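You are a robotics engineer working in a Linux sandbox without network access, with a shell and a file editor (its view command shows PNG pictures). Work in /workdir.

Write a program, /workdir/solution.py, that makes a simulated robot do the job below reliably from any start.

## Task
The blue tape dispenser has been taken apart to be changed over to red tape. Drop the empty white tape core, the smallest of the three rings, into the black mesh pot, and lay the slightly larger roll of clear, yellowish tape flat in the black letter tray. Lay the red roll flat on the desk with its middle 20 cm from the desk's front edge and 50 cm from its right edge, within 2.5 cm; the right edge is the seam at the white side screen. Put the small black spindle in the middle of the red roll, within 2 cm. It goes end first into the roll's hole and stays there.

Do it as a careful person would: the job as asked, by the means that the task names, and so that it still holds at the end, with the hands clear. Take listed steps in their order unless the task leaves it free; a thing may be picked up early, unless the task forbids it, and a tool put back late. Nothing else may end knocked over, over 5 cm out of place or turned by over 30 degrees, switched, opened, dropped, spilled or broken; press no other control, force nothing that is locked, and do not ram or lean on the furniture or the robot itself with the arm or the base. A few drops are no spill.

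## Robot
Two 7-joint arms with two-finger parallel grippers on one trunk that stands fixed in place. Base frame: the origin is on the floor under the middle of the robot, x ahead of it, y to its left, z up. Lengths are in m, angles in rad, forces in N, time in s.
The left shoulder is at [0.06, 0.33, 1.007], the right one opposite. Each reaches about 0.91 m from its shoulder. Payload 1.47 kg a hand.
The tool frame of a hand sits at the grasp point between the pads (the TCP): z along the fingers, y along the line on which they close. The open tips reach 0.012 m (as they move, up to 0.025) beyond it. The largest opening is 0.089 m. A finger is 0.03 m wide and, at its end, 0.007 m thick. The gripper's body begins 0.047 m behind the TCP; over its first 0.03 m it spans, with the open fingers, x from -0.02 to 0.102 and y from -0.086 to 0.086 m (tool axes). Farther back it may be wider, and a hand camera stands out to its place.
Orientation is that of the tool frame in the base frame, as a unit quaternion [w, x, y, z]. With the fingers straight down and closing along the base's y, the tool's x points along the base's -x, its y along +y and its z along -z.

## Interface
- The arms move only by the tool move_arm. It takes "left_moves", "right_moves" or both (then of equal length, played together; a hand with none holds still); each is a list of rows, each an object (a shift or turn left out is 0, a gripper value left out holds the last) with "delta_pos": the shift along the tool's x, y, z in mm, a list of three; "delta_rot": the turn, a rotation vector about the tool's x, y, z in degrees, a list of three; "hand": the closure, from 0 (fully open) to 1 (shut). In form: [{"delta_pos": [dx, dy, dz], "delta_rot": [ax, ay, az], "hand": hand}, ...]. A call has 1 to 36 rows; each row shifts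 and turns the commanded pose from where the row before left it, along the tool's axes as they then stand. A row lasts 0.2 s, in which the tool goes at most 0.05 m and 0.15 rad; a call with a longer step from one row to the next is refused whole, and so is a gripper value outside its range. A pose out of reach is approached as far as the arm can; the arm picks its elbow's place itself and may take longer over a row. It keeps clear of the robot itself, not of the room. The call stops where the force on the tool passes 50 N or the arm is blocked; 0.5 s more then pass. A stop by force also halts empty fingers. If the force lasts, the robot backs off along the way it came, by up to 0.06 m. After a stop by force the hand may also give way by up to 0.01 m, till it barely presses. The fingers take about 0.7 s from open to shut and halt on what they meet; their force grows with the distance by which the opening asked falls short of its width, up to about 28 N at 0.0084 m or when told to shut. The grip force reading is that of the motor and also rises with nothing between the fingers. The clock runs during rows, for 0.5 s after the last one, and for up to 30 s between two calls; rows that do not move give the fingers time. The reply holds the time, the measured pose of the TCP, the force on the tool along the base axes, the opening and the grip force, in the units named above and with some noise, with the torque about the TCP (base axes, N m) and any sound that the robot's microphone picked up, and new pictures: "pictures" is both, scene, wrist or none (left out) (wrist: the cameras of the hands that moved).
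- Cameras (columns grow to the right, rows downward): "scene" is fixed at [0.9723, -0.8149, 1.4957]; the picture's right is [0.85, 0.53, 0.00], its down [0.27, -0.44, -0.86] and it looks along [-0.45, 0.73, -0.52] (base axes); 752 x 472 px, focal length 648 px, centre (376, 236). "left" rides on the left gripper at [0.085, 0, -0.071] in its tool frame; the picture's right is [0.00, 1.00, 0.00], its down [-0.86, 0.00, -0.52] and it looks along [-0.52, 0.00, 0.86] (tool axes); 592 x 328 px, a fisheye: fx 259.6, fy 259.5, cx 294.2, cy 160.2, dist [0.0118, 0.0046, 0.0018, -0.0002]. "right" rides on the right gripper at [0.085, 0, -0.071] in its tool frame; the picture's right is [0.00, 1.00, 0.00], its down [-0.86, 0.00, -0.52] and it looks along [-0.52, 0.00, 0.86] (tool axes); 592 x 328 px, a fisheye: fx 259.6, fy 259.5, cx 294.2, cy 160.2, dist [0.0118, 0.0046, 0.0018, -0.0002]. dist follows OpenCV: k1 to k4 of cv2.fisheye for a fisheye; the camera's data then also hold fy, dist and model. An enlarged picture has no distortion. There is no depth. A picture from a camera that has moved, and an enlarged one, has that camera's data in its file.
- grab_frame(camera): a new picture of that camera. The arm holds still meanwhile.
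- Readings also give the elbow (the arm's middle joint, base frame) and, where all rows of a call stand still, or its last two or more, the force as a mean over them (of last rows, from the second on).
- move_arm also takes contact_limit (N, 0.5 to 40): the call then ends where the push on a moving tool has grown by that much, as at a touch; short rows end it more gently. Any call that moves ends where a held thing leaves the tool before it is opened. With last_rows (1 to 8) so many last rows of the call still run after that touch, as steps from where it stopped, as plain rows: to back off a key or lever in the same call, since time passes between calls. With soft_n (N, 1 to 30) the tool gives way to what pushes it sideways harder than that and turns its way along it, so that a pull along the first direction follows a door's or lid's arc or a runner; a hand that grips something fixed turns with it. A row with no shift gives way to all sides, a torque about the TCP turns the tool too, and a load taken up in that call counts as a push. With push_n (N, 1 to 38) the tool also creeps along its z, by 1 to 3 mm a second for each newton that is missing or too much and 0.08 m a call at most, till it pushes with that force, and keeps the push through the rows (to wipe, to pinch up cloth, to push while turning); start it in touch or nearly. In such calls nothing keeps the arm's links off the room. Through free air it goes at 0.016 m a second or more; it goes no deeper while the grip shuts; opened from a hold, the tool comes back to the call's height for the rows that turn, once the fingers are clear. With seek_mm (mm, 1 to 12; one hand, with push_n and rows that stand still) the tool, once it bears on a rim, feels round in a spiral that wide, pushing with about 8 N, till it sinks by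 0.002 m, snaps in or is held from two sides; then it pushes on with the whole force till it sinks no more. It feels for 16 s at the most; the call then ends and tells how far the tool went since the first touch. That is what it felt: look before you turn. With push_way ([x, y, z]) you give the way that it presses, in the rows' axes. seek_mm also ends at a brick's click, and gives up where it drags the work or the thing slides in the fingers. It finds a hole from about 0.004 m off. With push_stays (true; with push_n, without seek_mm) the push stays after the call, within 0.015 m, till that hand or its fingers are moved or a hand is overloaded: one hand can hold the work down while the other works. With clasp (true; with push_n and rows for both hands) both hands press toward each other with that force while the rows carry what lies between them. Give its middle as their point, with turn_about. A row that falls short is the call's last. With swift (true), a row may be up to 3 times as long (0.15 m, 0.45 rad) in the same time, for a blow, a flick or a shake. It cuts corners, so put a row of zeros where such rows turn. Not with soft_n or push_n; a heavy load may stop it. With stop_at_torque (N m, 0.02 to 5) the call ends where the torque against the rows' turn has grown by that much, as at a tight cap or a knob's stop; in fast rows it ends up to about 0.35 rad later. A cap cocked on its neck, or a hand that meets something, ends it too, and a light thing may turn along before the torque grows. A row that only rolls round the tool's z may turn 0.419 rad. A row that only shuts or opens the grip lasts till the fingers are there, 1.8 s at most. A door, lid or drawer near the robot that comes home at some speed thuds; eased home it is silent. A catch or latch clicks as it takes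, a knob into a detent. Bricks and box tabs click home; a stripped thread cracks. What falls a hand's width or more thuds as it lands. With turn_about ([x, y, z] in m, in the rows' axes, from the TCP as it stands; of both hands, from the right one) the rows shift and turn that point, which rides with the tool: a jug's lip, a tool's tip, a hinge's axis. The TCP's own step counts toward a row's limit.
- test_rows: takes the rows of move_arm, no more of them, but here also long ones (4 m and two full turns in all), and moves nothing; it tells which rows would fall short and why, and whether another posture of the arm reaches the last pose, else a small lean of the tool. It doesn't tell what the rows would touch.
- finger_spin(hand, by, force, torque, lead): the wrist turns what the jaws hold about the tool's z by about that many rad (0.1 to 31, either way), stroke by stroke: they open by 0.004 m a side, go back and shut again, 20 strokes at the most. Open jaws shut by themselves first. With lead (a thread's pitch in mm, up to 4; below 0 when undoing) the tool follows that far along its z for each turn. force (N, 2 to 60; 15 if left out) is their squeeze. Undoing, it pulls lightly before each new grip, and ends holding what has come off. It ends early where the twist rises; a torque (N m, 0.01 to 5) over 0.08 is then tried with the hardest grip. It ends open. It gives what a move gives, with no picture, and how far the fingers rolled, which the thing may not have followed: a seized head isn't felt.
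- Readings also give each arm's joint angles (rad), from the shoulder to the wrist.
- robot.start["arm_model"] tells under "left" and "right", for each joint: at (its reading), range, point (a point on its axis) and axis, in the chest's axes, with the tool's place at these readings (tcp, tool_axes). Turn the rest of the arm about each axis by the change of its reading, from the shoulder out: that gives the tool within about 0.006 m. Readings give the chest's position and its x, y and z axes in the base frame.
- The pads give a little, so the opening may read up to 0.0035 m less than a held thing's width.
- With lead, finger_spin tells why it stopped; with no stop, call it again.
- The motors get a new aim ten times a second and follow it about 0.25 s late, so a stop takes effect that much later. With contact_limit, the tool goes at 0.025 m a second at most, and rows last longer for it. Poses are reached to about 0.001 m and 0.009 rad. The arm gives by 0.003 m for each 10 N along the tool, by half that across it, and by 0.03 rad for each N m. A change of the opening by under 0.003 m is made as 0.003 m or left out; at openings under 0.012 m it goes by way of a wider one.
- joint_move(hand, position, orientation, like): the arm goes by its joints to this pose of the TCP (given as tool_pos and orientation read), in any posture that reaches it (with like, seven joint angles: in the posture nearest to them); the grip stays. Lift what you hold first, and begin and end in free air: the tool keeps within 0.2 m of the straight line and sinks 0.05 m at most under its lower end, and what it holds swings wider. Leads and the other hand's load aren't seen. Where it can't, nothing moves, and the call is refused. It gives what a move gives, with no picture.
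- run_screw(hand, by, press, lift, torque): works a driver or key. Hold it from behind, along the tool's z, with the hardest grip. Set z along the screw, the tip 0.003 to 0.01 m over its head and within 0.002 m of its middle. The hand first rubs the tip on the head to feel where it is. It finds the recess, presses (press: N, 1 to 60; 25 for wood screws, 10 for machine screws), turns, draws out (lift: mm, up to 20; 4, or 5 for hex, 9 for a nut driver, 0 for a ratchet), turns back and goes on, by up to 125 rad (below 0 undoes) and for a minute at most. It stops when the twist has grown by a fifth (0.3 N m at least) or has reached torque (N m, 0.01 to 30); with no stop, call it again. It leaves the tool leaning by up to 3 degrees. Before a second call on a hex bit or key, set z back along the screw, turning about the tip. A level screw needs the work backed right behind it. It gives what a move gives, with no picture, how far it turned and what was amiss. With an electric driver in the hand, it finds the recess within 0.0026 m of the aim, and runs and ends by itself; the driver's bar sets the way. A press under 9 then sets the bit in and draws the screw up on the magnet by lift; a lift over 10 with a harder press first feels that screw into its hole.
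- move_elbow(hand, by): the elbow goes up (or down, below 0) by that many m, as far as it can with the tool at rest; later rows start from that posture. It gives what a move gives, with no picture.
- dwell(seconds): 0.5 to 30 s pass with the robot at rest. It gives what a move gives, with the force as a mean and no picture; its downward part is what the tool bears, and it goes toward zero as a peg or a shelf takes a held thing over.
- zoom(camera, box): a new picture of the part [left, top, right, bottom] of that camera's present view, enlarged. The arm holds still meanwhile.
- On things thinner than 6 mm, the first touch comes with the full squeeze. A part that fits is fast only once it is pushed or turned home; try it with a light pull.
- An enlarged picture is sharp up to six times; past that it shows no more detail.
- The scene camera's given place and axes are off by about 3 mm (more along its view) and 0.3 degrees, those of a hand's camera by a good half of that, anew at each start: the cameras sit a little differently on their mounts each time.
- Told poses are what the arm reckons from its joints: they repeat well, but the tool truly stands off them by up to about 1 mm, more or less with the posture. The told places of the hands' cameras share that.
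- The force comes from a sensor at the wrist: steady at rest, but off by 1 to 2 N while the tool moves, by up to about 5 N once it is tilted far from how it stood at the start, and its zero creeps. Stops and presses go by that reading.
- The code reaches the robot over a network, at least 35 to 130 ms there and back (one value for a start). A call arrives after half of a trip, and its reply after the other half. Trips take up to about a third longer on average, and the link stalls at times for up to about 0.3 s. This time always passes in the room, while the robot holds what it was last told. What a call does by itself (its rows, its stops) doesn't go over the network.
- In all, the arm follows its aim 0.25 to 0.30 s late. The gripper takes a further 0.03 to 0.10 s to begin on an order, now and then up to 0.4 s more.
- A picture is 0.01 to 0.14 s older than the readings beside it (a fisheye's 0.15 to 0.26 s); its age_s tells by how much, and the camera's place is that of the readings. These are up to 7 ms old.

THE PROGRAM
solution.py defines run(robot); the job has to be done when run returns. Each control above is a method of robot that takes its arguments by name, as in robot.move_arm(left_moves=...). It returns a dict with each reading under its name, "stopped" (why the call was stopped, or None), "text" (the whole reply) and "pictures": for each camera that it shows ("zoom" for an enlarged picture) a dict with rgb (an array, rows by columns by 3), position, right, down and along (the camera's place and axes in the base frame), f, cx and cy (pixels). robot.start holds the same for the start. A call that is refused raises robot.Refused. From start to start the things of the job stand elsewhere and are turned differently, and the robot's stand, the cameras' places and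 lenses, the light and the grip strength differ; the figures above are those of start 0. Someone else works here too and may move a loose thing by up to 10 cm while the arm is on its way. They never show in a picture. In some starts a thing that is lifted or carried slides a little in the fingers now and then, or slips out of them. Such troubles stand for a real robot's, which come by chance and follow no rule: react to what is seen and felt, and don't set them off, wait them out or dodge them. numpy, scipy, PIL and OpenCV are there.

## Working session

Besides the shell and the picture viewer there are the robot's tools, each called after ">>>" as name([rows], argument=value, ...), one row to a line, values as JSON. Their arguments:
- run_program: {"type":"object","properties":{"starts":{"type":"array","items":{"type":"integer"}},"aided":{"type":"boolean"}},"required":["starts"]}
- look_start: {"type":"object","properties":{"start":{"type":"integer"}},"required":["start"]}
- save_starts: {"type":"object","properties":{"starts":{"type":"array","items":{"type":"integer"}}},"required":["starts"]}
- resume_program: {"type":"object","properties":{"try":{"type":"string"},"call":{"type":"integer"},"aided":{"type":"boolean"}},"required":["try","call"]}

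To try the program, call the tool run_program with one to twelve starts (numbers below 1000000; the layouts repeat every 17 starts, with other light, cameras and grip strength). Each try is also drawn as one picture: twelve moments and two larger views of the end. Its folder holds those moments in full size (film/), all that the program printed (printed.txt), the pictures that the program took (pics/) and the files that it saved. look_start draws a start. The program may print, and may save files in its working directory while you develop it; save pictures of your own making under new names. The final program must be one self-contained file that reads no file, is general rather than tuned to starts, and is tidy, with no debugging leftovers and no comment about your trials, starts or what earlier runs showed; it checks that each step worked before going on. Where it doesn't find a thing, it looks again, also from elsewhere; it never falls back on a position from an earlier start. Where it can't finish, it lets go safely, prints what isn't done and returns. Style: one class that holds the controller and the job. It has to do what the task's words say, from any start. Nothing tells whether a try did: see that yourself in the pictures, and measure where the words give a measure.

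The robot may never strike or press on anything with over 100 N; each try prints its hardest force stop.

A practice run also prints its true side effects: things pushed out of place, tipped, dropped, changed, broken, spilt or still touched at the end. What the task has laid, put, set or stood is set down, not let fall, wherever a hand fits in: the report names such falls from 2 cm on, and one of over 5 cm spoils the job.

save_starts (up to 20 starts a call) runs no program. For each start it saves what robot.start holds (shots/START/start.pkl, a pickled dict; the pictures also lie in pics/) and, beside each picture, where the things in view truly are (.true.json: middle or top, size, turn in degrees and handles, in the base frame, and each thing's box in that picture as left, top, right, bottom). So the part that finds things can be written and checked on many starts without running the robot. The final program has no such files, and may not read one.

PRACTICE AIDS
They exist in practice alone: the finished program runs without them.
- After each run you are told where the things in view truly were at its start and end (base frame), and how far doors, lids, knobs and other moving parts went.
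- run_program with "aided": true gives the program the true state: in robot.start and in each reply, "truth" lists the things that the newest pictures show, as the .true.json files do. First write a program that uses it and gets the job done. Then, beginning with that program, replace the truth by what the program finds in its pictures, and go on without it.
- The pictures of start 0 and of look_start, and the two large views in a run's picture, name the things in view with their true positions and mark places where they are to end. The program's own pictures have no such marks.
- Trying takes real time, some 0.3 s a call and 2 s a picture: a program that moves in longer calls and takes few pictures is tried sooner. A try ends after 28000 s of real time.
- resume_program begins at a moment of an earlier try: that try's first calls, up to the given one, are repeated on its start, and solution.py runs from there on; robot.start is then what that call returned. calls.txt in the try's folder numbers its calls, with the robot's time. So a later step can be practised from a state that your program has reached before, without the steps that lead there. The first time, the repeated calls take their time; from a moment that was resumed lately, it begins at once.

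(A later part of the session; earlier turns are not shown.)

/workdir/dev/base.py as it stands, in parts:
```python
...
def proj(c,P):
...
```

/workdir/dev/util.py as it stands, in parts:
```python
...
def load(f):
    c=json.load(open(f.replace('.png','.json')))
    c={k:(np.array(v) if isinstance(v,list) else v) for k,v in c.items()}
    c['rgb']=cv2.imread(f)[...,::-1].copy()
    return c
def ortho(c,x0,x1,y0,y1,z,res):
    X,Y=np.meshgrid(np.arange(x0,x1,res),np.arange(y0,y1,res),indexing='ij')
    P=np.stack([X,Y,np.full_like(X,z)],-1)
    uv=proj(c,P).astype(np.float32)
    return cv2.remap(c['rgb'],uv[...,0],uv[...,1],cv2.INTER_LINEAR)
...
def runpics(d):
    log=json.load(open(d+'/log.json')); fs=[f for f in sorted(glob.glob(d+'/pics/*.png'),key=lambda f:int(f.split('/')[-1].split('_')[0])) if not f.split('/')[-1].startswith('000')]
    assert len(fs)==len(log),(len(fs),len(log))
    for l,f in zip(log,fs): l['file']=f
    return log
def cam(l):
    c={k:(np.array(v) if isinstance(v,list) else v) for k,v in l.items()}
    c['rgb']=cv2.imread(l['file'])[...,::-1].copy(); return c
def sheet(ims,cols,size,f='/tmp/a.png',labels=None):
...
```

```bash
cd /workdir
python3 - <<'E'
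import sys; sys.path.insert(0,'dev')
from util import *
ims=[]
for d in ['009_start1','009_start2','009_start4','009_start6','009_start7','009_start9']:
    L=runpics('runs/'+d); acc=[]
    out=None;best=None
    for l in L:
        if l['tag']=='tile':
            c=cam(l); X,Y=np.meshgrid(np.arange(.28,.98,.0018),np.arange(-.66,.76,.0018),indexing='ij')
            o=ortho(c,.28,.98,-.66,.76,.75,.0018); dist=np.hypot(X-c['position'][0],Y-c['position'][1])+10*(o.sum(2)==0)
            if out is None: out,best=o,dist
            else: m=dist<best; out[m]=o[m]; best=np.minimum(best,dist)
    ims.append(out[::-1,::-1].copy())
sheet(ims,2,(789,389))
E
```

```text
(no output)
```

View /tmp/a.png

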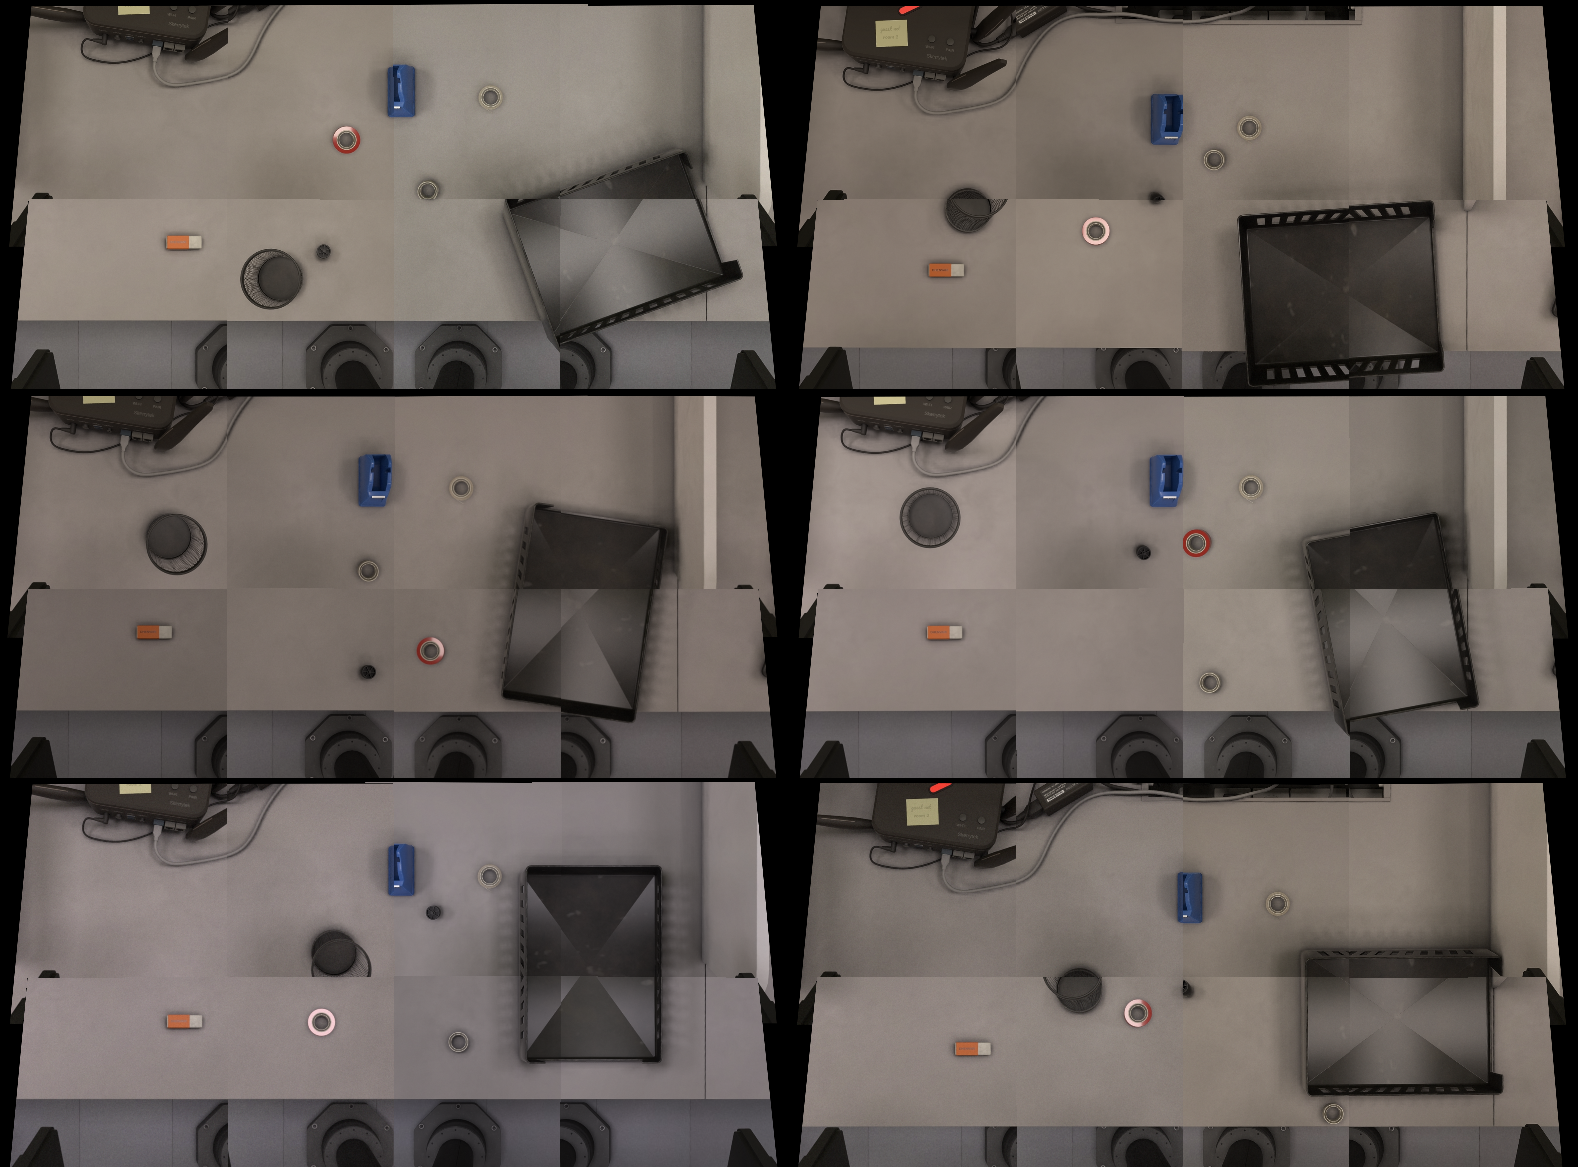

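>>> run_program(starts=[1028,1030,1031,1032,1033,1034,1035,1036], aided=true)

```text
start 1028: the program ran to its end; ended at 166 s after 106 calls; force stops 0; side effects: none; picture: runs/010_start1028/film.png
truly, at the start (base frame, m): empty tape core middle [0.55, 0.026, 0.756], turned -112.0 degrees; pen pot middle [0.443, 0.292, 0.799], turned 41.0 degrees; clear tape roll middle [0.801, -0.072, 0.756], turned -90.0 degrees; letter tray middle [0.57, -0.247, 0.782], turned -177.0 degrees; red marking tape middle [0.554, 0.398, 0.756], turned -7.0 degrees; middle desk top [0.69, 0.08, 0.75], turned -90.0 degrees; tape spindle middle [0.646, 0.254, 0.765], turned 160.0 degrees; eraser middle [0.54, 0.48, 0.756], turned -90.0 degrees
truly, at the end (base frame, m): empty tape core middle [0.443, 0.293, 0.76], turned -86.0 degrees; pen pot middle [0.443, 0.292, 0.799], turned 41.0 degrees; clear tape roll middle [0.57, -0.246, 0.76], turned -130.0 degrees; letter tray middle [0.57, -0.247, 0.782], turned -177.0 degrees; red marking tape middle [0.602, 0.037, 0.756], turned 38.0 degrees; middle desk top [0.69, 0.08, 0.75], turned -90.0 degrees; tape spindle middle [0.602, 0.037, 0.765], turned 140.0 degrees; stapler arm middle [0.531, -0.651, 0.791], turned to -0.0 degrees (shut 0.0, open 9.0); eraser middle [0.54, 0.48, 0.756], turned -90.0 degrees; stapler middle [0.53, -0.65, 0.766], turned -20.0 degrees
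truly, parts that move: stapler arm turns from 0 (shut) to 9 (open) degrees: -0 at the start, -0 to -0 on the way, -0 at the end; front right aerial turns from 0 (shut) to -75 (open) degrees: -16.2 at the start, -16.2 to -16.2 on the way, -16.2 at the end; pairing button slides from 0 (shut) to 2 (open) mm: -0 at the start, -0 to -0 on the way, -0 at the end; wi-fi button slides from 0 (shut) to 2 (open) mm: -0 at the start, -0 to -0 on the way, -0 at the end; router power button slides from 0 (shut) to 2 (open) mm: -0 at the start, -0 to -0 on the way, -0 at the end; right aerial turns from 0 (shut) to -75 (open) degrees: -5.1 at the start, -5.1 to -5.1 on the way, -5.1 at the end; tape end slides from 0 (shut) to 90 (open) mm: 0 at the start, 0 to 0 on the way, 0 at the end; cable flap turns from 0 (shut) to 100 (open) degrees: 27 at the start, 27 to 27 on the way, 27 at the end
core left lean 0 clr 0.032 0.13
  gap 0.0344 28.0 0 t 54.4
  held 0.0344 [ 0.   0.  -0.9] 0
  end [0.443, 0.293, 0.76] 0 [0.443 0.292 0.799]
clear right lean 24 clr 0.036 0.036
  gap 0.0419 28.4 0 t 81.9
  held 0.0419 [ 0.7 -0.6  0.4] 0
  down 2.0 2.0
  end [0.57, -0.246, 0.76] 0 [ 0.57  -0.247  0.782]
red left lean 0 clr 0.035 0.04
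  gap 0.0468 28.5 0 t 113.0
  held 0.0468 [0.6 0.9 1.1] 0
  down 0.7 0.7
  end [0.601, 0.039, 0.756] 0 [0.6  0.04 0.75]
spindle left lean 0 clr 0.111 0.047
  gap 0.0239 27.2 0 t 141.6
  held 0.0239 [-0.4  0.8 -0.3] 1
  down 4.1 -0.7
  move left [ 0.601  0.039  0.93  -0.494  0.   ] err [-0.8  0.9 -9.4 -1.8 -3.9] None [0.3, 0.0, 0.1] [2.915, -0.824, -2.047, 1.412, -0.73, 1.347, 0.396]
  end [0.602, 0.037, 0.765] 1 [0.601 0.039 0.756]

start 1030: the program ran to its end; ended at 159 s after 106 calls; force stops 0; side effects: none; picture: runs/010_start1030/film.png
truly, at the start (base frame, m): empty tape core middle [0.449, 0.214, 0.756], turned 78.0 degrees; pen pot middle [0.653, 0.582, 0.799], turned -14.0 degrees; clear tape roll middle [0.801, -0.022, 0.756], turned -90.0 degrees; letter tray middle [0.574, -0.167, 0.782], turned -178.0 degrees; red marking tape middle [0.68, 0.341, 0.756], turned -46.0 degrees; middle desk top [0.69, 0.13, 0.75], turned -90.0 degrees; tape spindle middle [0.68, 0.153, 0.765], turned 14.0 degrees; eraser middle [0.54, 0.53, 0.756], turned -90.0 degrees
truly, at the end (base frame, m): empty tape core middle [0.653, 0.583, 0.76], turned 122.0 degrees; pen pot middle [0.653, 0.582, 0.799], turned -14.0 degrees; clear tape roll middle [0.575, -0.167, 0.76], turned -95.0 degrees; letter tray middle [0.574, -0.167, 0.782], turned -178.0 degrees; red marking tape middle [0.603, 0.089, 0.756], turned -100.0 degrees; middle desk top [0.69, 0.13, 0.75], turned -90.0 degrees; tape spindle middle [0.603, 0.089, 0.765], turned -34.0 degrees; stapler arm middle [0.531, -0.601, 0.791], turned to -0.0 degrees (shut 0.0, open 9.0); eraser middle [0.54, 0.53, 0.756], turned -90.0 degrees; stapler middle [0.53, -0.6, 0.766], turned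 -20.0 degrees
truly, parts that move: stapler arm turns from 0 (shut) to 9 (open) degrees: -0 at the start, -0 to -0 on the way, -0 at the end; front right aerial turns from 0 (shut) to -75 (open) degrees: -16.2 at the start, -16.2 to -16.2 on the way, -16.2 at the end; pairing button slides from 0 (shut) to 2 (open) mm: -0 at the start, -0 to -0 on the way, -0 at the end; wi-fi button slides from 0 (shut) to 2 (open) mm: -0 at the start, -0 to -0 on the way, -0 at the end; right aerial turns from 0 (shut) to -75 (open) degrees: -5.1 at the start, -5.1 to -5.1 on the way, -5.1 at the end; router power button slides from 0 (shut) to 2 (open) mm: -0 at the start, -0 to -0 on the way, -0 at the end; tape end slides from 0 (shut) to 90 (open) mm: 0 at the start, 0 to 0 on the way, 0 at the end; front left aerial turns from 0 (shut) to 75 (open) degrees: 63.7 at the start, 63.7 to 63.7 on the way, 63.7 at the end
core left lean 0 clr 0.131 0.122
  gap 0.0343 27.6 0 t 50.9
  held 0.0343 [ 0.2 -0.8  0.6] 0
  end [0.653, 0.583, 0.76] 0 [0.653 0.582 0.799]
clear right lean 24 clr 0.02 0.035
  gap 0.0421 27.7 0 t 79.1
  held 0.0421 [ 0.  -0.5  0.2] 0
  down 2.2 2.2
  end [0.575, -0.167, 0.76] 0 [ 0.574 -0.167  0.782]
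red left lean 0 clr 0.103 0.026
  gap 0.0476 27.4 0 t 108.7
  held 0.0476 [-0.3  0.1  0.7] 0
  down 0.1 0.1
  end [0.6, 0.09, 0.756] 0 [0.6  0.09 0.75]
spindle left lean 0 clr 0.046 0.038
  gap 0.0257 28.6 1 t 136.0
  held 0.0257 [-0.3 -0.1  0.5] 0
  down 4.9 -0.3
  move left [ 0.6    0.09   0.93  -1.116  0.   ] err [-0.4  0.1 -9.3  1.9 -4. ] None [0.3, -0.6, 0.5] [0.642, 0.463, -0.279, 1.574, 0.136, 1.131, -0.782]
  end [0.603, 0.089, 0.765] 2 [0.6   0.09  0.756]

start 1031: the program ran to its end; ended at 146 s after 106 calls; force stops 0; side effects: none; picture: runs/010_start1031/film.png
truly, at the start (base frame, m): empty tape core middle [0.444, 0.195, 0.756], turned -91.0 degrees; pen pot middle [0.564, 0.335, 0.799], turned 17.0 degrees; clear tape roll middle [0.801, -0.022, 0.756], turned -90.0 degrees; letter tray middle [0.64, -0.2, 0.782], turned -90.0 degrees; red marking tape middle [0.492, 0.063, 0.756], turned 35.0 degrees; middle desk top [0.69, 0.13, 0.75], turned -90.0 degrees; tape spindle middle [0.739, 0.199, 0.765], turned -14.0 degrees; eraser middle [0.54, 0.53, 0.756], turned -90.0 degrees
truly, at the end (base frame, m): empty tape core middle [0.564, 0.334, 0.76], turned -72.0 degrees; pen pot middle [0.564, 0.335, 0.799], turned 17.0 degrees; clear tape roll middle [0.64, -0.199, 0.76], turned -29.0 degrees; letter tray middle [0.64, -0.2, 0.782], turned -90.0 degrees; red marking tape middle [0.602, 0.089, 0.756], turned 43.0 degrees; middle desk top [0.69, 0.13, 0.75], turned -90.0 degrees; tape spindle middle [0.602, 0.089, 0.765], turned -8.0 degrees; stapler arm middle [0.531, -0.601, 0.791], turned to -0.0 degrees (shut 0.0, open 9.0); eraser middle [0.54, 0.53, 0.756], turned -90.0 degrees; stapler middle [0.53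, -0.6, 0.766], turned -20.0 degrees
truly, parts that move: stapler arm turns from 0 (shut) to 9 (open) degrees: -0 at the start, -0 to -0 on the way, -0 at the end; front right aerial turns from 0 (shut) to -75 (open) degrees: -16.2 at the start, -16.2 to -16.2 on the way, -16.2 at the end; pairing button slides from 0 (shut) to 2 (open) mm: -0 at the start, -0 to -0 on the way, -0 at the end; wi-fi button slides from 0 (shut) to 2 (open) mm: -0 at the start, -0 to -0 on the way, -0 at the end; right aerial turns from 0 (shut) to -75 (open) degrees: -5.1 at the start, -5.1 to -5.1 on the way, -5.1 at the end; router power button slides from 0 (shut) to 2 (open) mm: -0 at the start, -0 to -0 on the way, -0 at the end; tape end slides from 0 (shut) to 90 (open) mm: 0 at the start, 0 to 0 on the way, -0 at the end; cable flap turns from 0 (shut) to 100 (open) degrees: 27 at the start, 27 to 27 on the way, 27 at the end
core left lean 0 clr 0.074 0.159
  gap 0.0348 27.3 0 t 49.8
  held 0.0348 [-1.1 -1.2  0. ] 0
  end [0.564, 0.334, 0.76] 0 [0.564 0.335 0.799]
clear left lean 40 clr 0.017 0.042
  gap 0.0461 28.5 0 t 72.3
  held 0.0461 [-0.6  0.4  0.1] 1
  down 2.4 2.4
  end [0.64, -0.199, 0.76] 0 [ 0.64  -0.2    0.782]
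red left lean 0 clr 0.062 0.084
  gap 0.0467 28.2 0 t 98.8
  held 0.0467 [0.5 0.1 0.2] 0
  down 0.6 0.6
  end [0.6, 0.09, 0.756] 0 [0.6  0.09 0.75]
spindle left lean 0 clr 0.027 0.091
  gap 0.0255 28.2 0 t 123.7
  held 0.0255 [ 0.6 -0.3  0.5] 0
  down 4.6 0.4
  move left [ 0.6    0.09   0.93  -0.418  0.   ] err [-0.6  0.1 -9.  -2.9 -8.7] None [0.0, 0.0, -0.1] [0.988, 0.562, -0.735, 1.559, 0.393, 1.185, -0.243]
  end [0.602, 0.089, 0.765] 1 [0.6   0.09  0.756]

start 1032: the program ran to its end; ended at 156 s after 105 calls; force stops 0; side effects: none; picture: runs/010_start1032/film.png
truly, at the start (base frame, m): empty tape core middle [0.426, 0.094, 0.756], turned -155.0 degrees; pen pot middle [0.681, 0.56, 0.799], turned -43.0 degrees; clear tape roll middle [0.751, -0.022, 0.756], turned -90.0 degrees; letter tray middle [0.485, -0.186, 0.782], turned 85.0 degrees; red marking tape middle [0.471, 0.166, 0.756], turned 94.0 degrees; middle desk top [0.64, 0.13, 0.75], turned -90.0 degrees; tape spindle middle [0.607, 0.066, 0.765], turned 4.0 degrees; eraser middle [0.49, 0.53, 0.756], turned -90.0 degrees
truly, at the end (base frame, m): empty tape core middle [0.681, 0.561, 0.76], turned -99.0 degrees; pen pot middle [0.681, 0.56, 0.799], turned -43.0 degrees; clear tape roll middle [0.485, -0.186, 0.76], turned -75.0 degrees; letter tray middle [0.485, -0.186, 0.782], turned 85.0 degrees; red marking tape middle [0.552, 0.091, 0.756], turned 88.0 degrees; middle desk top [0.64, 0.13, 0.75], turned -90.0 degrees; tape spindle middle [0.55, 0.09, 0.768], turned 14.0 degrees; stapler arm middle [0.481, -0.601, 0.791], turned to -0.0 degrees (shut 0.0, open 9.0); eraser middle [0.49, 0.53, 0.756], turned -90.0 degrees; stapler middle [0.48, -0.6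, 0.766], turned -20.0 degrees; pen middle [0.58, -0.7, 0.755], turned -65.0 degrees; highlighter middle [0.64, -0.6, 0.759], turned -10.0 degrees
truly, parts that move: stapler arm turns from 0 (shut) to 9 (open) degrees: -0 at the start, -0 to -0 on the way, -0 at the end; front right aerial turns from 0 (shut) to -75 (open) degrees: -16.2 at the start, -16.2 to -16.2 on the way, -16.2 at the end; pairing button slides from 0 (shut) to 2 (open) mm: -0 at the start, -0 to -0 on the way, -0 at the end; wi-fi button slides from 0 (shut) to 2 (open) mm: -0 at the start, -0 to -0 on the way, -0 at the end; right aerial turns from 0 (shut) to -75 (open) degrees: -5.1 at the start, -5.1 to -5.1 on the way, -5.1 at the end; router power button slides from 0 (shut) to 2 (open) mm: -0 at the start, -0 to -0 on the way, -0 at the end; tape end slides from 0 (shut) to 90 (open) mm: 0 at the start, 0 to 0 on the way, 0 at the end; cable flap turns from 0 (shut) to 100 (open) degrees: 27 at the start, 27 to 27 on the way, 27 at the end
core left lean 0 clr 0.021 0.179
  gap 0.0348 27.9 0 t 51.2
  held 0.0348 [ 1.5 -1.1  0.5] 0
  end [0.681, 0.561, 0.76] 0 [0.681 0.56  0.799]
clear right lean 16 clr 0.036 0.043
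  gap 0.0424 27.9 0 t 80.6
  held 0.0424 [ 0.5 -0.  -0.3] 0
  down 1.8 1.8
  end [0.485, -0.186, 0.76] 0 [ 0.485 -0.186  0.782]
red left lean 0 clr 0.075 0.037
  gap 0.0467 27.6 0 t 110.6
  held 0.0467 [-0.3 -0.2 -0.1] 0
  down -0.3 -0.3
  end [0.552, 0.091, 0.756] 0 [0.55 0.09 0.75]
spindle left lean 0 clr 0.022 0.085
  gap 0.026 27.7 3 t 135.8
  held 0.026 [0.1 1.  0.2] 3
  down 7.8 6.5
  move left [ 0.552  0.091  0.93  -0.452  0.   ] err [-0.4  1.2 -9.   4.4 -6.7] None [0.0, 0.0, -0.4] [0.576, 0.3, -0.14, 1.794, 0.045, 1.058, -0.03]
  end [0.55, 0.09, 0.768] 30 [0.552 0.091 0.756]

start 1033: the program ran to its end; ended at 171 s after 106 calls; force stops 0; side effects: none; picture: runs/010_start1033/film.png
truly, at the start (base frame, m): empty tape core middle [0.654, -0.102, 0.756], turned -45.0 degrees; pen pot middle [0.611, 0.159, 0.799], turned -56.0 degrees; clear tape roll middle [0.801, -0.122, 0.756], turned -90.0 degrees; letter tray middle [0.64, -0.3, 0.782], turned -90.0 degrees; red marking tape middle [0.724, 0.285, 0.756], turned 36.0 degrees; middle desk top [0.69, 0.03, 0.75], turned -90.0 degrees; tape spindle middle [0.681, -0.016, 0.765], turned -31.0 degrees; eraser middle [0.54, 0.43, 0.756], turned -90.0 degrees
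truly, at the end (base frame, m): empty tape core middle [0.61, 0.161, 0.76], turned -10.0 degrees; pen pot middle [0.611, 0.159, 0.799], turned -56.0 degrees; clear tape roll middle [0.641, -0.3, 0.76], turned -42.0 degrees; letter tray middle [0.64, -0.3, 0.782], turned -90.0 degrees; red marking tape middle [0.6, -0.009, 0.756], turned 7.0 degrees; middle desk top [0.69, 0.03, 0.75], turned -90.0 degrees; tape spindle middle [0.6, -0.009, 0.765], turned -28.0 degrees; eraser middle [0.54, 0.43, 0.756], turned -90.0 degrees; stapler arm middle [0.531, -0.701, 0.791], turned to -0.0 degrees (shut 0.0, open 9.0); stapler middle [0.53, -0.7, 0.766], turned -20.0 degrees
truly, parts that move: stapler arm turns from 0 (shut) to 9 (open) degrees: -0 at the start, -0 to -0 on the way, -0 at the end; front right aerial turns from 0 (shut) to -75 (open) degrees: -16.2 at the start, -16.2 to -16.2 on the way, -16.2 at the end; wi-fi button slides from 0 (shut) to 2 (open) mm: -0 at the start, -0 to -0 on the way, -0 at the end; pairing button slides from 0 (shut) to 2 (open) mm: -0 at the start, -0 to -0 on the way, -0 at the end; router power button slides from 0 (shut) to 2 (open) mm: -0 at the start, -0 to -0 on the way, -0 at the end; right aerial turns from 0 (shut) to -75 (open) degrees: -5.1 at the start, -5.1 to -5.1 on the way, -5.1 at the end; tape end slides from 0 (shut) to 90 (open) mm: 0 at the start, 0 to 0 on the way, 0 at the end; cable flap turns from 0 (shut) to 100 (open) degrees: 27 at the start, 27 to 27 on the way, 27 at the end
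core left lean 8 clr 0.026 0.144
  gap 0.0345 28.1 0 t 54.1
  held 0.0345 [-0.8 -0.7  0.3] 0
  end [0.61, 0.161, 0.76] 0 [0.611 0.159 0.799]
clear right lean 40 clr 0.009 0.041
  gap 0.0421 27.5 0 t 82.6
  held 0.0421 [ 0.2 -0.7 -0.5] 2
  down 2.1 2.1
  end [0.641, -0.3, 0.76] 0 [ 0.64  -0.3    0.782]
red left lean 0 clr 0.066 0.043
  gap 0.0465 27.8 0 t 113.3
  held 0.0465 [-0.5 -0.3  0.3] 0
  down 0.3 0.3
  end [0.599, -0.01, 0.756] 0 [ 0.6  -0.01  0.75]
spindle right lean 0 clr 0.037 0.07
  gap 0.0253 27.8 1 t 147.3
  held 0.0239 [-0.6 -0.5  1. ] 1
  down 4.7 -0.1
  move right [ 0.599 -0.01   0.93   0.536  0.   ] err [-1.2 -0.3 -8.2  0.8 -3.9] None [0.0, -0.1, 0.2] [0.236, 0.614, 0.422, 1.368, -0.255, 1.216, 0.145]
  end [0.6, -0.009, 0.765] 0 [ 0.599 -0.01   0.756]

start 1034: the program ran to its end; ended at 165 s after 106 calls; force stops 0; side effects: none; picture: runs/010_start1034/film.png
truly, at the start (base frame, m): empty tape core middle [0.391, -0.023, 0.756], turned -23.0 degrees; pen pot middle [0.438, 0.204, 0.799], turned -95.0 degrees; clear tape roll middle [0.751, -0.072, 0.756], turned -90.0 degrees; letter tray middle [0.531, -0.26, 0.782], turned 88.0 degrees; red marking tape middle [0.709, 0.211, 0.756], turned -94.0 degrees; middle desk top [0.64, 0.08, 0.75], turned -90.0 degrees; tape spindle middle [0.664, 0.113, 0.765], turned 91.0 degrees
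truly, at the end (base frame, m): empty tape core middle [0.438, 0.204, 0.76], turned -7.0 degrees; pen pot middle [0.438, 0.204, 0.799], turned -95.0 degrees; clear tape roll middle [0.532, -0.26, 0.76], turned -112.0 degrees; letter tray middle [0.531, -0.26, 0.782], turned 88.0 degrees; red marking tape middle [0.55, 0.039, 0.756], turned -105.0 degrees; middle desk top [0.64, 0.08, 0.75], turned -90.0 degrees; tape spindle middle [0.55, 0.039, 0.765], turned 80.0 degrees; stapler arm middle [0.481, -0.651, 0.791], turned to -0.0 degrees (shut 0.0, open 9.0); eraser middle [0.49, 0.48, 0.756], turned -90.0 degrees; stapler middle [0.48, -0.65, 0.766], turned -20.0 degrees; highlighter middle [0.64, -0.65, 0.759], turned -10.0 degrees
truly, parts that move: stapler arm turns from 0 (shut) to 9 (open) degrees: -0 at the start, -0 to -0 on the way, -0 at the end; front right aerial turns from 0 (shut) to -75 (open) degrees: -16.2 at the start, -16.2 to -16.2 on the way, -16.2 at the end; pairing button slides from 0 (shut) to 2 (open) mm: -0 at the start, -0 to -0 on the way, -0 at the end; wi-fi button slides from 0 (shut) to 2 (open) mm: -0 at the start, -0 to -0 on the way, -0 at the end; right aerial turns from 0 (shut) to -75 (open) degrees: -5.1 at the start, -5.1 to -5.1 on the way, -5.1 at the end; router power button slides from 0 (shut) to 2 (open) mm: -0 at the start, -0 to -0 on the way, -0 at the end; left aerial turns from 0 (shut) to -75 (open) degrees: -11.8 at the start, -11.8 to -11.8 on the way, -11.8 at the end; cable flap turns from 0 (shut) to 100 (open) degrees: 27 at the start, 27 to 27 on the way, 27 at the end
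core left lean 0 clr 0.034 0.199
  gap 0.0348 27.7 0 t 53.7
  held 0.0348 [-1.4 -0.4 -1. ] 0
  end [0.438, 0.204, 0.76] 0 [0.438 0.204 0.799]
clear right lean 8 clr 0.035 0.043
  gap 0.042 27.8 0 t 81.8
  held 0.042 [ 0.2 -0.3 -0.1] 0
  down 1.9 1.9
  end [0.532, -0.26, 0.76] 0 [ 0.531 -0.26   0.782]
red left lean 0 clr 0.038 0.067
  gap 0.046 28.4 0 t 112.5
  held 0.046 [ 0.  -0.7  0.2] 1
  down -0.4 -0.4
  end [0.549, 0.04, 0.756] 0 [0.55 0.04 0.75]
spindle left lean 0 clr 0.034 0.101
  gap 0.0236 27.7 0 t 141.5
  held 0.0236 [-0.9 -0.3 -0.1] 1
  down 5.1 -0.0
  move left [ 0.549  0.04   0.93  -0.535  0.   ] err [-1.3  0.2 -8.7 -3.2  0. ] None [0.1, 0.0, -0.4] [1.246, 0.511, -0.869, 1.686, 0.422, 1.143, -0.274]
  end [0.55, 0.039, 0.765] 1 [0.549 0.04  0.756]

start 1035: the program did not end by itself; ended at 17071 s after 16103 calls; force stops 0; side effects: none; picture: runs/010_start1035/film.png
truly, at the start (base frame, m): empty tape core middle [0.475, 0.007, 0.756], turned -82.0 degrees; pen pot middle [0.551, 0.272, 0.799], turned 170.0 degrees; clear tape roll middle [0.801, -0.072, 0.756], turned -90.0 degrees; letter tray middle [0.64, -0.25, 0.782], turned -90.0 degrees; red marking tape middle [0.437, 0.295, 0.756], turned 49.0 degrees; middle desk top [0.69, 0.08, 0.75], turned -90.0 degrees; tape spindle middle [0.43, 0.128, 0.765], turned 122.0 degrees; eraser middle [0.54, 0.48, 0.756], turned -90.0 degrees
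truly, at the end (base frame, m): empty tape core middle [0.552, 0.272, 0.76], turned -52.0 degrees; pen pot middle [0.551, 0.272, 0.799], turned 170.0 degrees; clear tape roll middle [0.801, -0.072, 0.756], turned -90.0 degrees; letter tray middle [0.64, -0.25, 0.782], turned -90.0 degrees; red marking tape middle [0.437, 0.295, 0.756], turned 49.0 degrees; middle desk top [0.69, 0.08, 0.75], turned -90.0 degrees; tape spindle middle [0.43, 0.128, 0.765], turned 122.0 degrees; tape end middle [0.777, -0.071, 0.756], slid to 0.0 (shut 0.0, open 0.09); tape dispenser middle [0.812, 0.087, 0.776], turned -90.0 degrees; cable flap middle [1.06, -0.05, 0.767], turned to 27.0 degrees (shut 0.0, open 100.0); network cable middle [0.961, 0.165, 0.745]; stapler arm middle [0.531, -0.651, 0.791], turned to -0.0 degrees (shut 0.0, open 9.0); socket switch middle [1.022, -0.132, 0.649], turned to 9.0 degrees (shut -9.0, open 9.0); mains plug middle [1.022, 0.025, 0.65], turned -90.0 degrees; stapler middle [0.53, -0.65, 0.766], turned -20.0 degrees; desk number sign middle [1.167, -0.092, 0.965], turned -90.0 degrees
truly, parts that move: stapler arm turns from 0 (shut) to 9 (open) degrees: -0 at the start, -0 to -0 on the way, -0 at the end; front right aerial turns from 0 (shut) to -75 (open) degrees: -16.2 at the start, -16.2 to -16.2 on the way, -16.2 at the end; pairing button slides from 0 (shut) to 2 (open) mm: -0 at the start, -0 to -0 on the way, -0 at the end; wi-fi button slides from 0 (shut) to 2 (open) mm: -0 at the start, -0 to -0 on the way, -0 at the end; router power button slides from 0 (shut) to 2 (open) mm: -0 at the start, -0 to -0 on the way, -0 at the end; right aerial turns from 0 (shut) to -75 (open) degrees: -5.1 at the start, -5.1 to -5.1 on the way, -5.1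 at the end; cable flap turns from 0 (shut) to 100 (open) degrees: 27 at the start, 27 to 27 on the way, 27 at the end; socket switch turns from -9 (shut) to 9 (open) degrees: 9 at the start, 9 to 9 on the way, 9 at the end
  0.78  -0.846  0.698] err [-12.8  -7.1  87.9  94.8   1.2] None [-1.8, 0.0, -1.4] [3.061, -1.559, -1.588, 0.965, -1.667, 0.871, 0.176]
  gap 0.0 23.1 0 t 17031.6
  move left [ 0.631 -0.249  0.9   -0.087  0.698] err [ 151.8  178.4  -28.6 -682.9    2.1] None [-1.9, 0.1, -1.4] [3.061, -1.559, -1.576, 0.958, -1.649, 0.878, 0.141]
  move left [ 0.631 -0.249  0.802 -0.087  0.698] err [ 137.   162.2   62.8 -603.2    2.4] None [-2.0, -0.1, -1.4] [3.061, -1.604, -1.511, 1.031, -1.834, 0.93, 0.321]
  LOST clear {'name': 'clear tape roll', 'centre': [0.801, -0.072, 0.756], 'size': [0.042, 0.042, 0.012], 'yaw': -90.0, 'tilt': 0, 'foot_top_z': [0.75, 0.762]} [ 0.7687     -0.0862      0.8647     -0.69050627  0.70050619]
  move left [ 0.769 -0.086  0.95  -0.691  0.701] err [  0.7   1.2 -43.7  -1.8  -0.2] None [-2.4, -0.1, -1.0] [3.063, -1.484, -1.59, 1.019, -1.688, 0.927, 0.314]
  move left [ 0.748 -0.072  0.953  0.     0.38 ] err [  20.1  -12.8  -45.7 -677.8  315.8] None [-2.0, -0.4, -1.3] [3.061, -1.478, -1.592, 1.025, -1.691, 0.932, 0.335]
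clear left lean 40 clr 0.01 0.041
  move left [ 0.795 -0.065  0.91  -0.846  0.698] err [-24.  -16.5   0.  147.1  -1.1] None [-2.2, -0.1, -1.1] [3.06, -1.482, -1.578, 1.012, -1.67, 0.934, 0.288]
  move left [ 0.795 -0.065  0.815 -0.846  0.698] err [-15.2  -8.8  63.6 102.5   1.5] None [-2.1, 0.0, -1.2] [3.06, -1.539, -1.588, 0.977, -1.662, 0.883, 0.195]
  move left [ 0.795 -0.065  0.78  -0.846  0.698] err [-10.9  -4.4  80.3  84.9   1.1] None [-2.3, -0.1, -1.3] [3.061, -1.614, -1.51, 0.958, -1.735, 0.901, 0.145]
  gap 0.0 22.6 0 t 17054.3
  move left [ 0.631 -0.249  0.9   -0.087  0.698] err [ 153.6  180.8  -33.3 -683.6    2.7] None [-1.9, -0.3, -1.1] [3.061, -1.607, -1.501, 0.953, -1.721, 0.909, 0.126]
  move left [ 0.631 -0.249  0.802 -0.087  0.698] err [ 137.8  162.9   58.3 -610.7    1.8] None [-2.2, 0.2, -1.4] [3.06, -1.59, -1.552, 1.028, -1.799, 0.901, 0.318]
  LOST clear {'name': 'clear tape roll', 'centre': [0.801, -0.072, 0.756], 'size': [0.042, 0.042, 0.012], 'yaw': -90.0, 'tilt': 0, 'foot_top_z': [0.75, 0.762]} [ 0.7689     -0.0863      0.8601     -0.69796731  0.69996531]
  move left [ 0.769 -0.086  0.95  -0.698  0.7  ] err [  0.3   1.5 -46.1   0.    0. ] None [-1.8, 0.0, -1.0] [3.061, -1.491, -1.585, 1.021, -1.689, 0.925, 0.307]
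  move left [ 0.748 -0.072  0.953  0.     0.38 ] err [  17.6  -10.   -43.8 -631.7  299.7] None [-1.9, -0.4, -1.5] [3.06, -1.501, -1.531, 1.042, -1.777, 1.002, 0.394]
clear left lean 40 clr 0.01 0.041

start 1036: the program ran to its end; ended at 160 s after 106 calls; force stops 0; side effects: none; picture: runs/010_start1036/film.png
truly, at the start (base frame, m): empty tape core middle [0.458, -0.047, 0.756], turned -162.0 degrees; pen pot middle [0.57, 0.295, 0.799], turned 141.0 degrees; clear tape roll middle [0.801, -0.072, 0.756], turned -90.0 degrees; letter tray middle [0.559, -0.305, 0.782], turned -96.0 degrees; red marking tape middle [0.746, 0.247, 0.756], turned 5.0 degrees; middle desk top [0.69, 0.08, 0.75], turned -90.0 degrees; tape spindle middle [0.476, 0.082, 0.765], turned 34.0 degrees
truly, at the end (base frame, m): empty tape core middle [0.57, 0.296, 0.76], turned -119.0 degrees; pen pot middle [0.57, 0.295, 0.799], turned 141.0 degrees; clear tape roll middle [0.559, -0.305, 0.76], turned -106.0 degrees; letter tray middle [0.559, -0.305, 0.782], turned -96.0 degrees; red marking tape middle [0.604, 0.04, 0.756], turned -17.0 degrees; middle desk top [0.69, 0.08, 0.75], turned -90.0 degrees; tape spindle middle [0.603, 0.04, 0.765], turned 35.0 degrees; stapler arm middle [0.531, -0.651, 0.791], turned to -0.0 degrees (shut 0.0, open 9.0); eraser middle [0.54, 0.48, 0.756], turned -90.0 degrees; stapler middle [0.53, -0.65, 0.766], turned -20.0 degrees; tape end middle [0.536, -0.297, 0.76], slid to 0.0 (shut 0.0, open 0.09)
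truly, parts that move: stapler arm turns from 0 (shut) to 9 (open) degrees: -0 at the start, -0 to -0 on the way, -0 at the end; front right aerial turns from 0 (shut) to -75 (open) degrees: -16.2 at the start, -16.2 to -16.2 on the way, -16.2 at the end; pairing button slides from 0 (shut) to 2 (open) mm: -0 at the start, -0 to -0 on the way, -0 at the end; wi-fi button slides from 0 (shut) to 2 (open) mm: -0 at the start, -0 to -0 on the way, -0 at the end; router power button slides from 0 (shut) to 2 (open) mm: -0 at the start, -0 to -0 on the way, -0 at the end; right aerial turns from 0 (shut) to -75 (open) degrees: -5.1 at the start, -5.1 to -5.1 on the way, -5.1 at the end; tape end slides from 0 (shut) to 90 (open) mm: 0 at the start, 0 to 0 on the way, 0 at the end; cable flap turns from 0 (shut) to 100 (open) degrees: 27 at the start, 27 to 27 on the way, 27 at the end
core left lean 0 clr 0.041 0.151
  gap 0.0343 27.6 0 t 51.7
  held 0.0343 [ 0.1 -0.6  0.5] 0
  end [0.57, 0.296, 0.76] 0 [0.57  0.295 0.799]
clear right lean 24 clr 0.056 0.042
  gap 0.0423 28.0 0 t 80.0
  held 0.0423 [ 0.   0.3 -0.1] 1
  down 2.1 2.1
  end [0.559, -0.305, 0.76] 0 [ 0.559 -0.305  0.782]
red left lean 0 clr 0.063 0.09
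  gap 0.0476 27.5 0 t 110.4
  held 0.0476 [-0.6 -0.2  0.7] 0
  down 0.7 0.7
  end [0.601, 0.04, 0.756] 0 [0.6  0.04 0.75]
spindle left lean 0 clr 0.089 0.096
  gap 0.024 27.8 1 t 136.9
  held 0.024 [ 0.3 -0.1 -0.1] 1
  down 4.6 -0.6
  move left [ 0.601  0.04   0.93  -0.492  0.   ] err [-1.8  0.5 -9.   1.1 -2.4] None [0.4, -0.3, 0.2] [0.799, 0.557, -0.407, 1.459, 0.227, 1.175, -0.131]
  end [0.603, 0.04, 0.765] 1 [0.601 0.04  0.756]
```

```bash
cd /workdir; du -sh runs/010_start1035; df -h . | tail -1; head -12 runs/010_start1035/printed.txt | cut -c1-200
```

```text
2.0G	runs/010_start1035
/dev/vda        252G  3.7G   78G   5% /
core left lean 0 clr 0.05 0.115
  gap 0.0343 27.8 1 t 53.8
  held 0.0343 [ 1.5  0.1 -2.4] 1
  end [0.552, 0.272, 0.76] 0 [0.551 0.272 0.799]
clear left lean 40 clr 0.01 0.041
  move left [ 0.795 -0.065  0.91  -0.846  0.698] err [ -8.    8.8  -1.   13.9 -21.9] None [0.0, 0.0, -0.4] [3.063, -1.436, -1.674, 0.911, -1.398, 0.895, -0.007]
  move left [ 0.795 -0.065  0.815 -0.846  0.698] err [ -5.8   7.6  69.6  15.9 -14.1] None [-0.6, -0.3, -0.3] [3.06, -1.545, -1.55, 0.911, -1.562, 0.92, 0.0]
  move left [ 0.795 -0.065  0.78  -0.846  0.698] err [ -4.    8.6  85.4  15.9 -14.1] None [-0.4, 0.0, -0.5] [3.065, -1.571, -1.564, 0.901, -1.571, 0.892, -0.007]
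  gap 0.0 22.6 0 t 76.9
  move left [ 0.631 -0.249  0.9   -0.087  0.698] err [ 160.3  192.5  -28.9 -743.    -5.8] None [-0.6, -0.3, -0.7] [3.06, -1.567, -1.559, 0.908, -1.567, 0.89, -0.007]
  move left [ 0.631 -0.249  0.802 -0.087  0.698] err [ 129.5  155.5   55.5 -595.8   -3. ] None [-0.7, -0.4, -0.9] [3.061, -1.593, -1.55, 1.054, -1.833, 0.916, 0.367]
  LOST clear {'name': 'clear tape roll', 'centre': [0.801, -0.072, 0.756], 'size': [0.042, 0.042, 0.012], 'yaw': -90.0, 'tilt': 0, 'foot_top_z': [0.75, 0.762]} [ 0.7607     -0.0935      0.8571     -0.
```

```bash
cd /workdir
python3 - <<'E'
import json,glob,os
d='runs/010_start1035'
log=json.load(open(d+'/log.json'))[:22]
fs=[f for f in sorted(glob.glob(d+'/pics/*.png'),key=lambda f:int(f.split('/')[-1].split('_')[0])) if not f.split('/')[-1].startswith('000')]
for f in fs[22:]:
    os.remove(f); os.remove(f.replace('.png','.json'))
json.dump(log,open(d+'/log.json','w'))
E
cat >> dev/util.py <<'E'
RUNS=['runs/005_start0']+sorted(glob.glob('/workdir/runs/009_*'))+sorted(glob.glob('/workdir/runs/010_*'))
def gam(a,g=.5): return (255*(a/255.)**g).astype(np.uint8)
E
python3 - <<'E'
import sys; sys.path.insert(0,'dev')
from util import *
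ims=[];lab=[]
for d in ['009_start1','009_start7','010_start1032','009_start4']:
    L=runpics('runs/'+d)
    for t in ['near spindle','held spindle','done spindle']:
        l=[l for l in L if l['tag']==t][0]; c=cam(l)
        u,v=proj(c,l['truth']['spindle']['centre']).astype(int); h=150 if t!='done spindle' else 110
        ims.append(gam(c['rgb'][max(0,v-h):v+h,max(0,u-h):u+h])); lab.append(d[4:]+' '+t)
sheet([ims[i] for i in [0,3,6,9,1,4,7,10,2,5,8,11]],4,(330,330),labels=[lab[i] for i in [0,3,6,9,1,4,7,10,2,5,8,11]])
E
```

```text
(no output)
```

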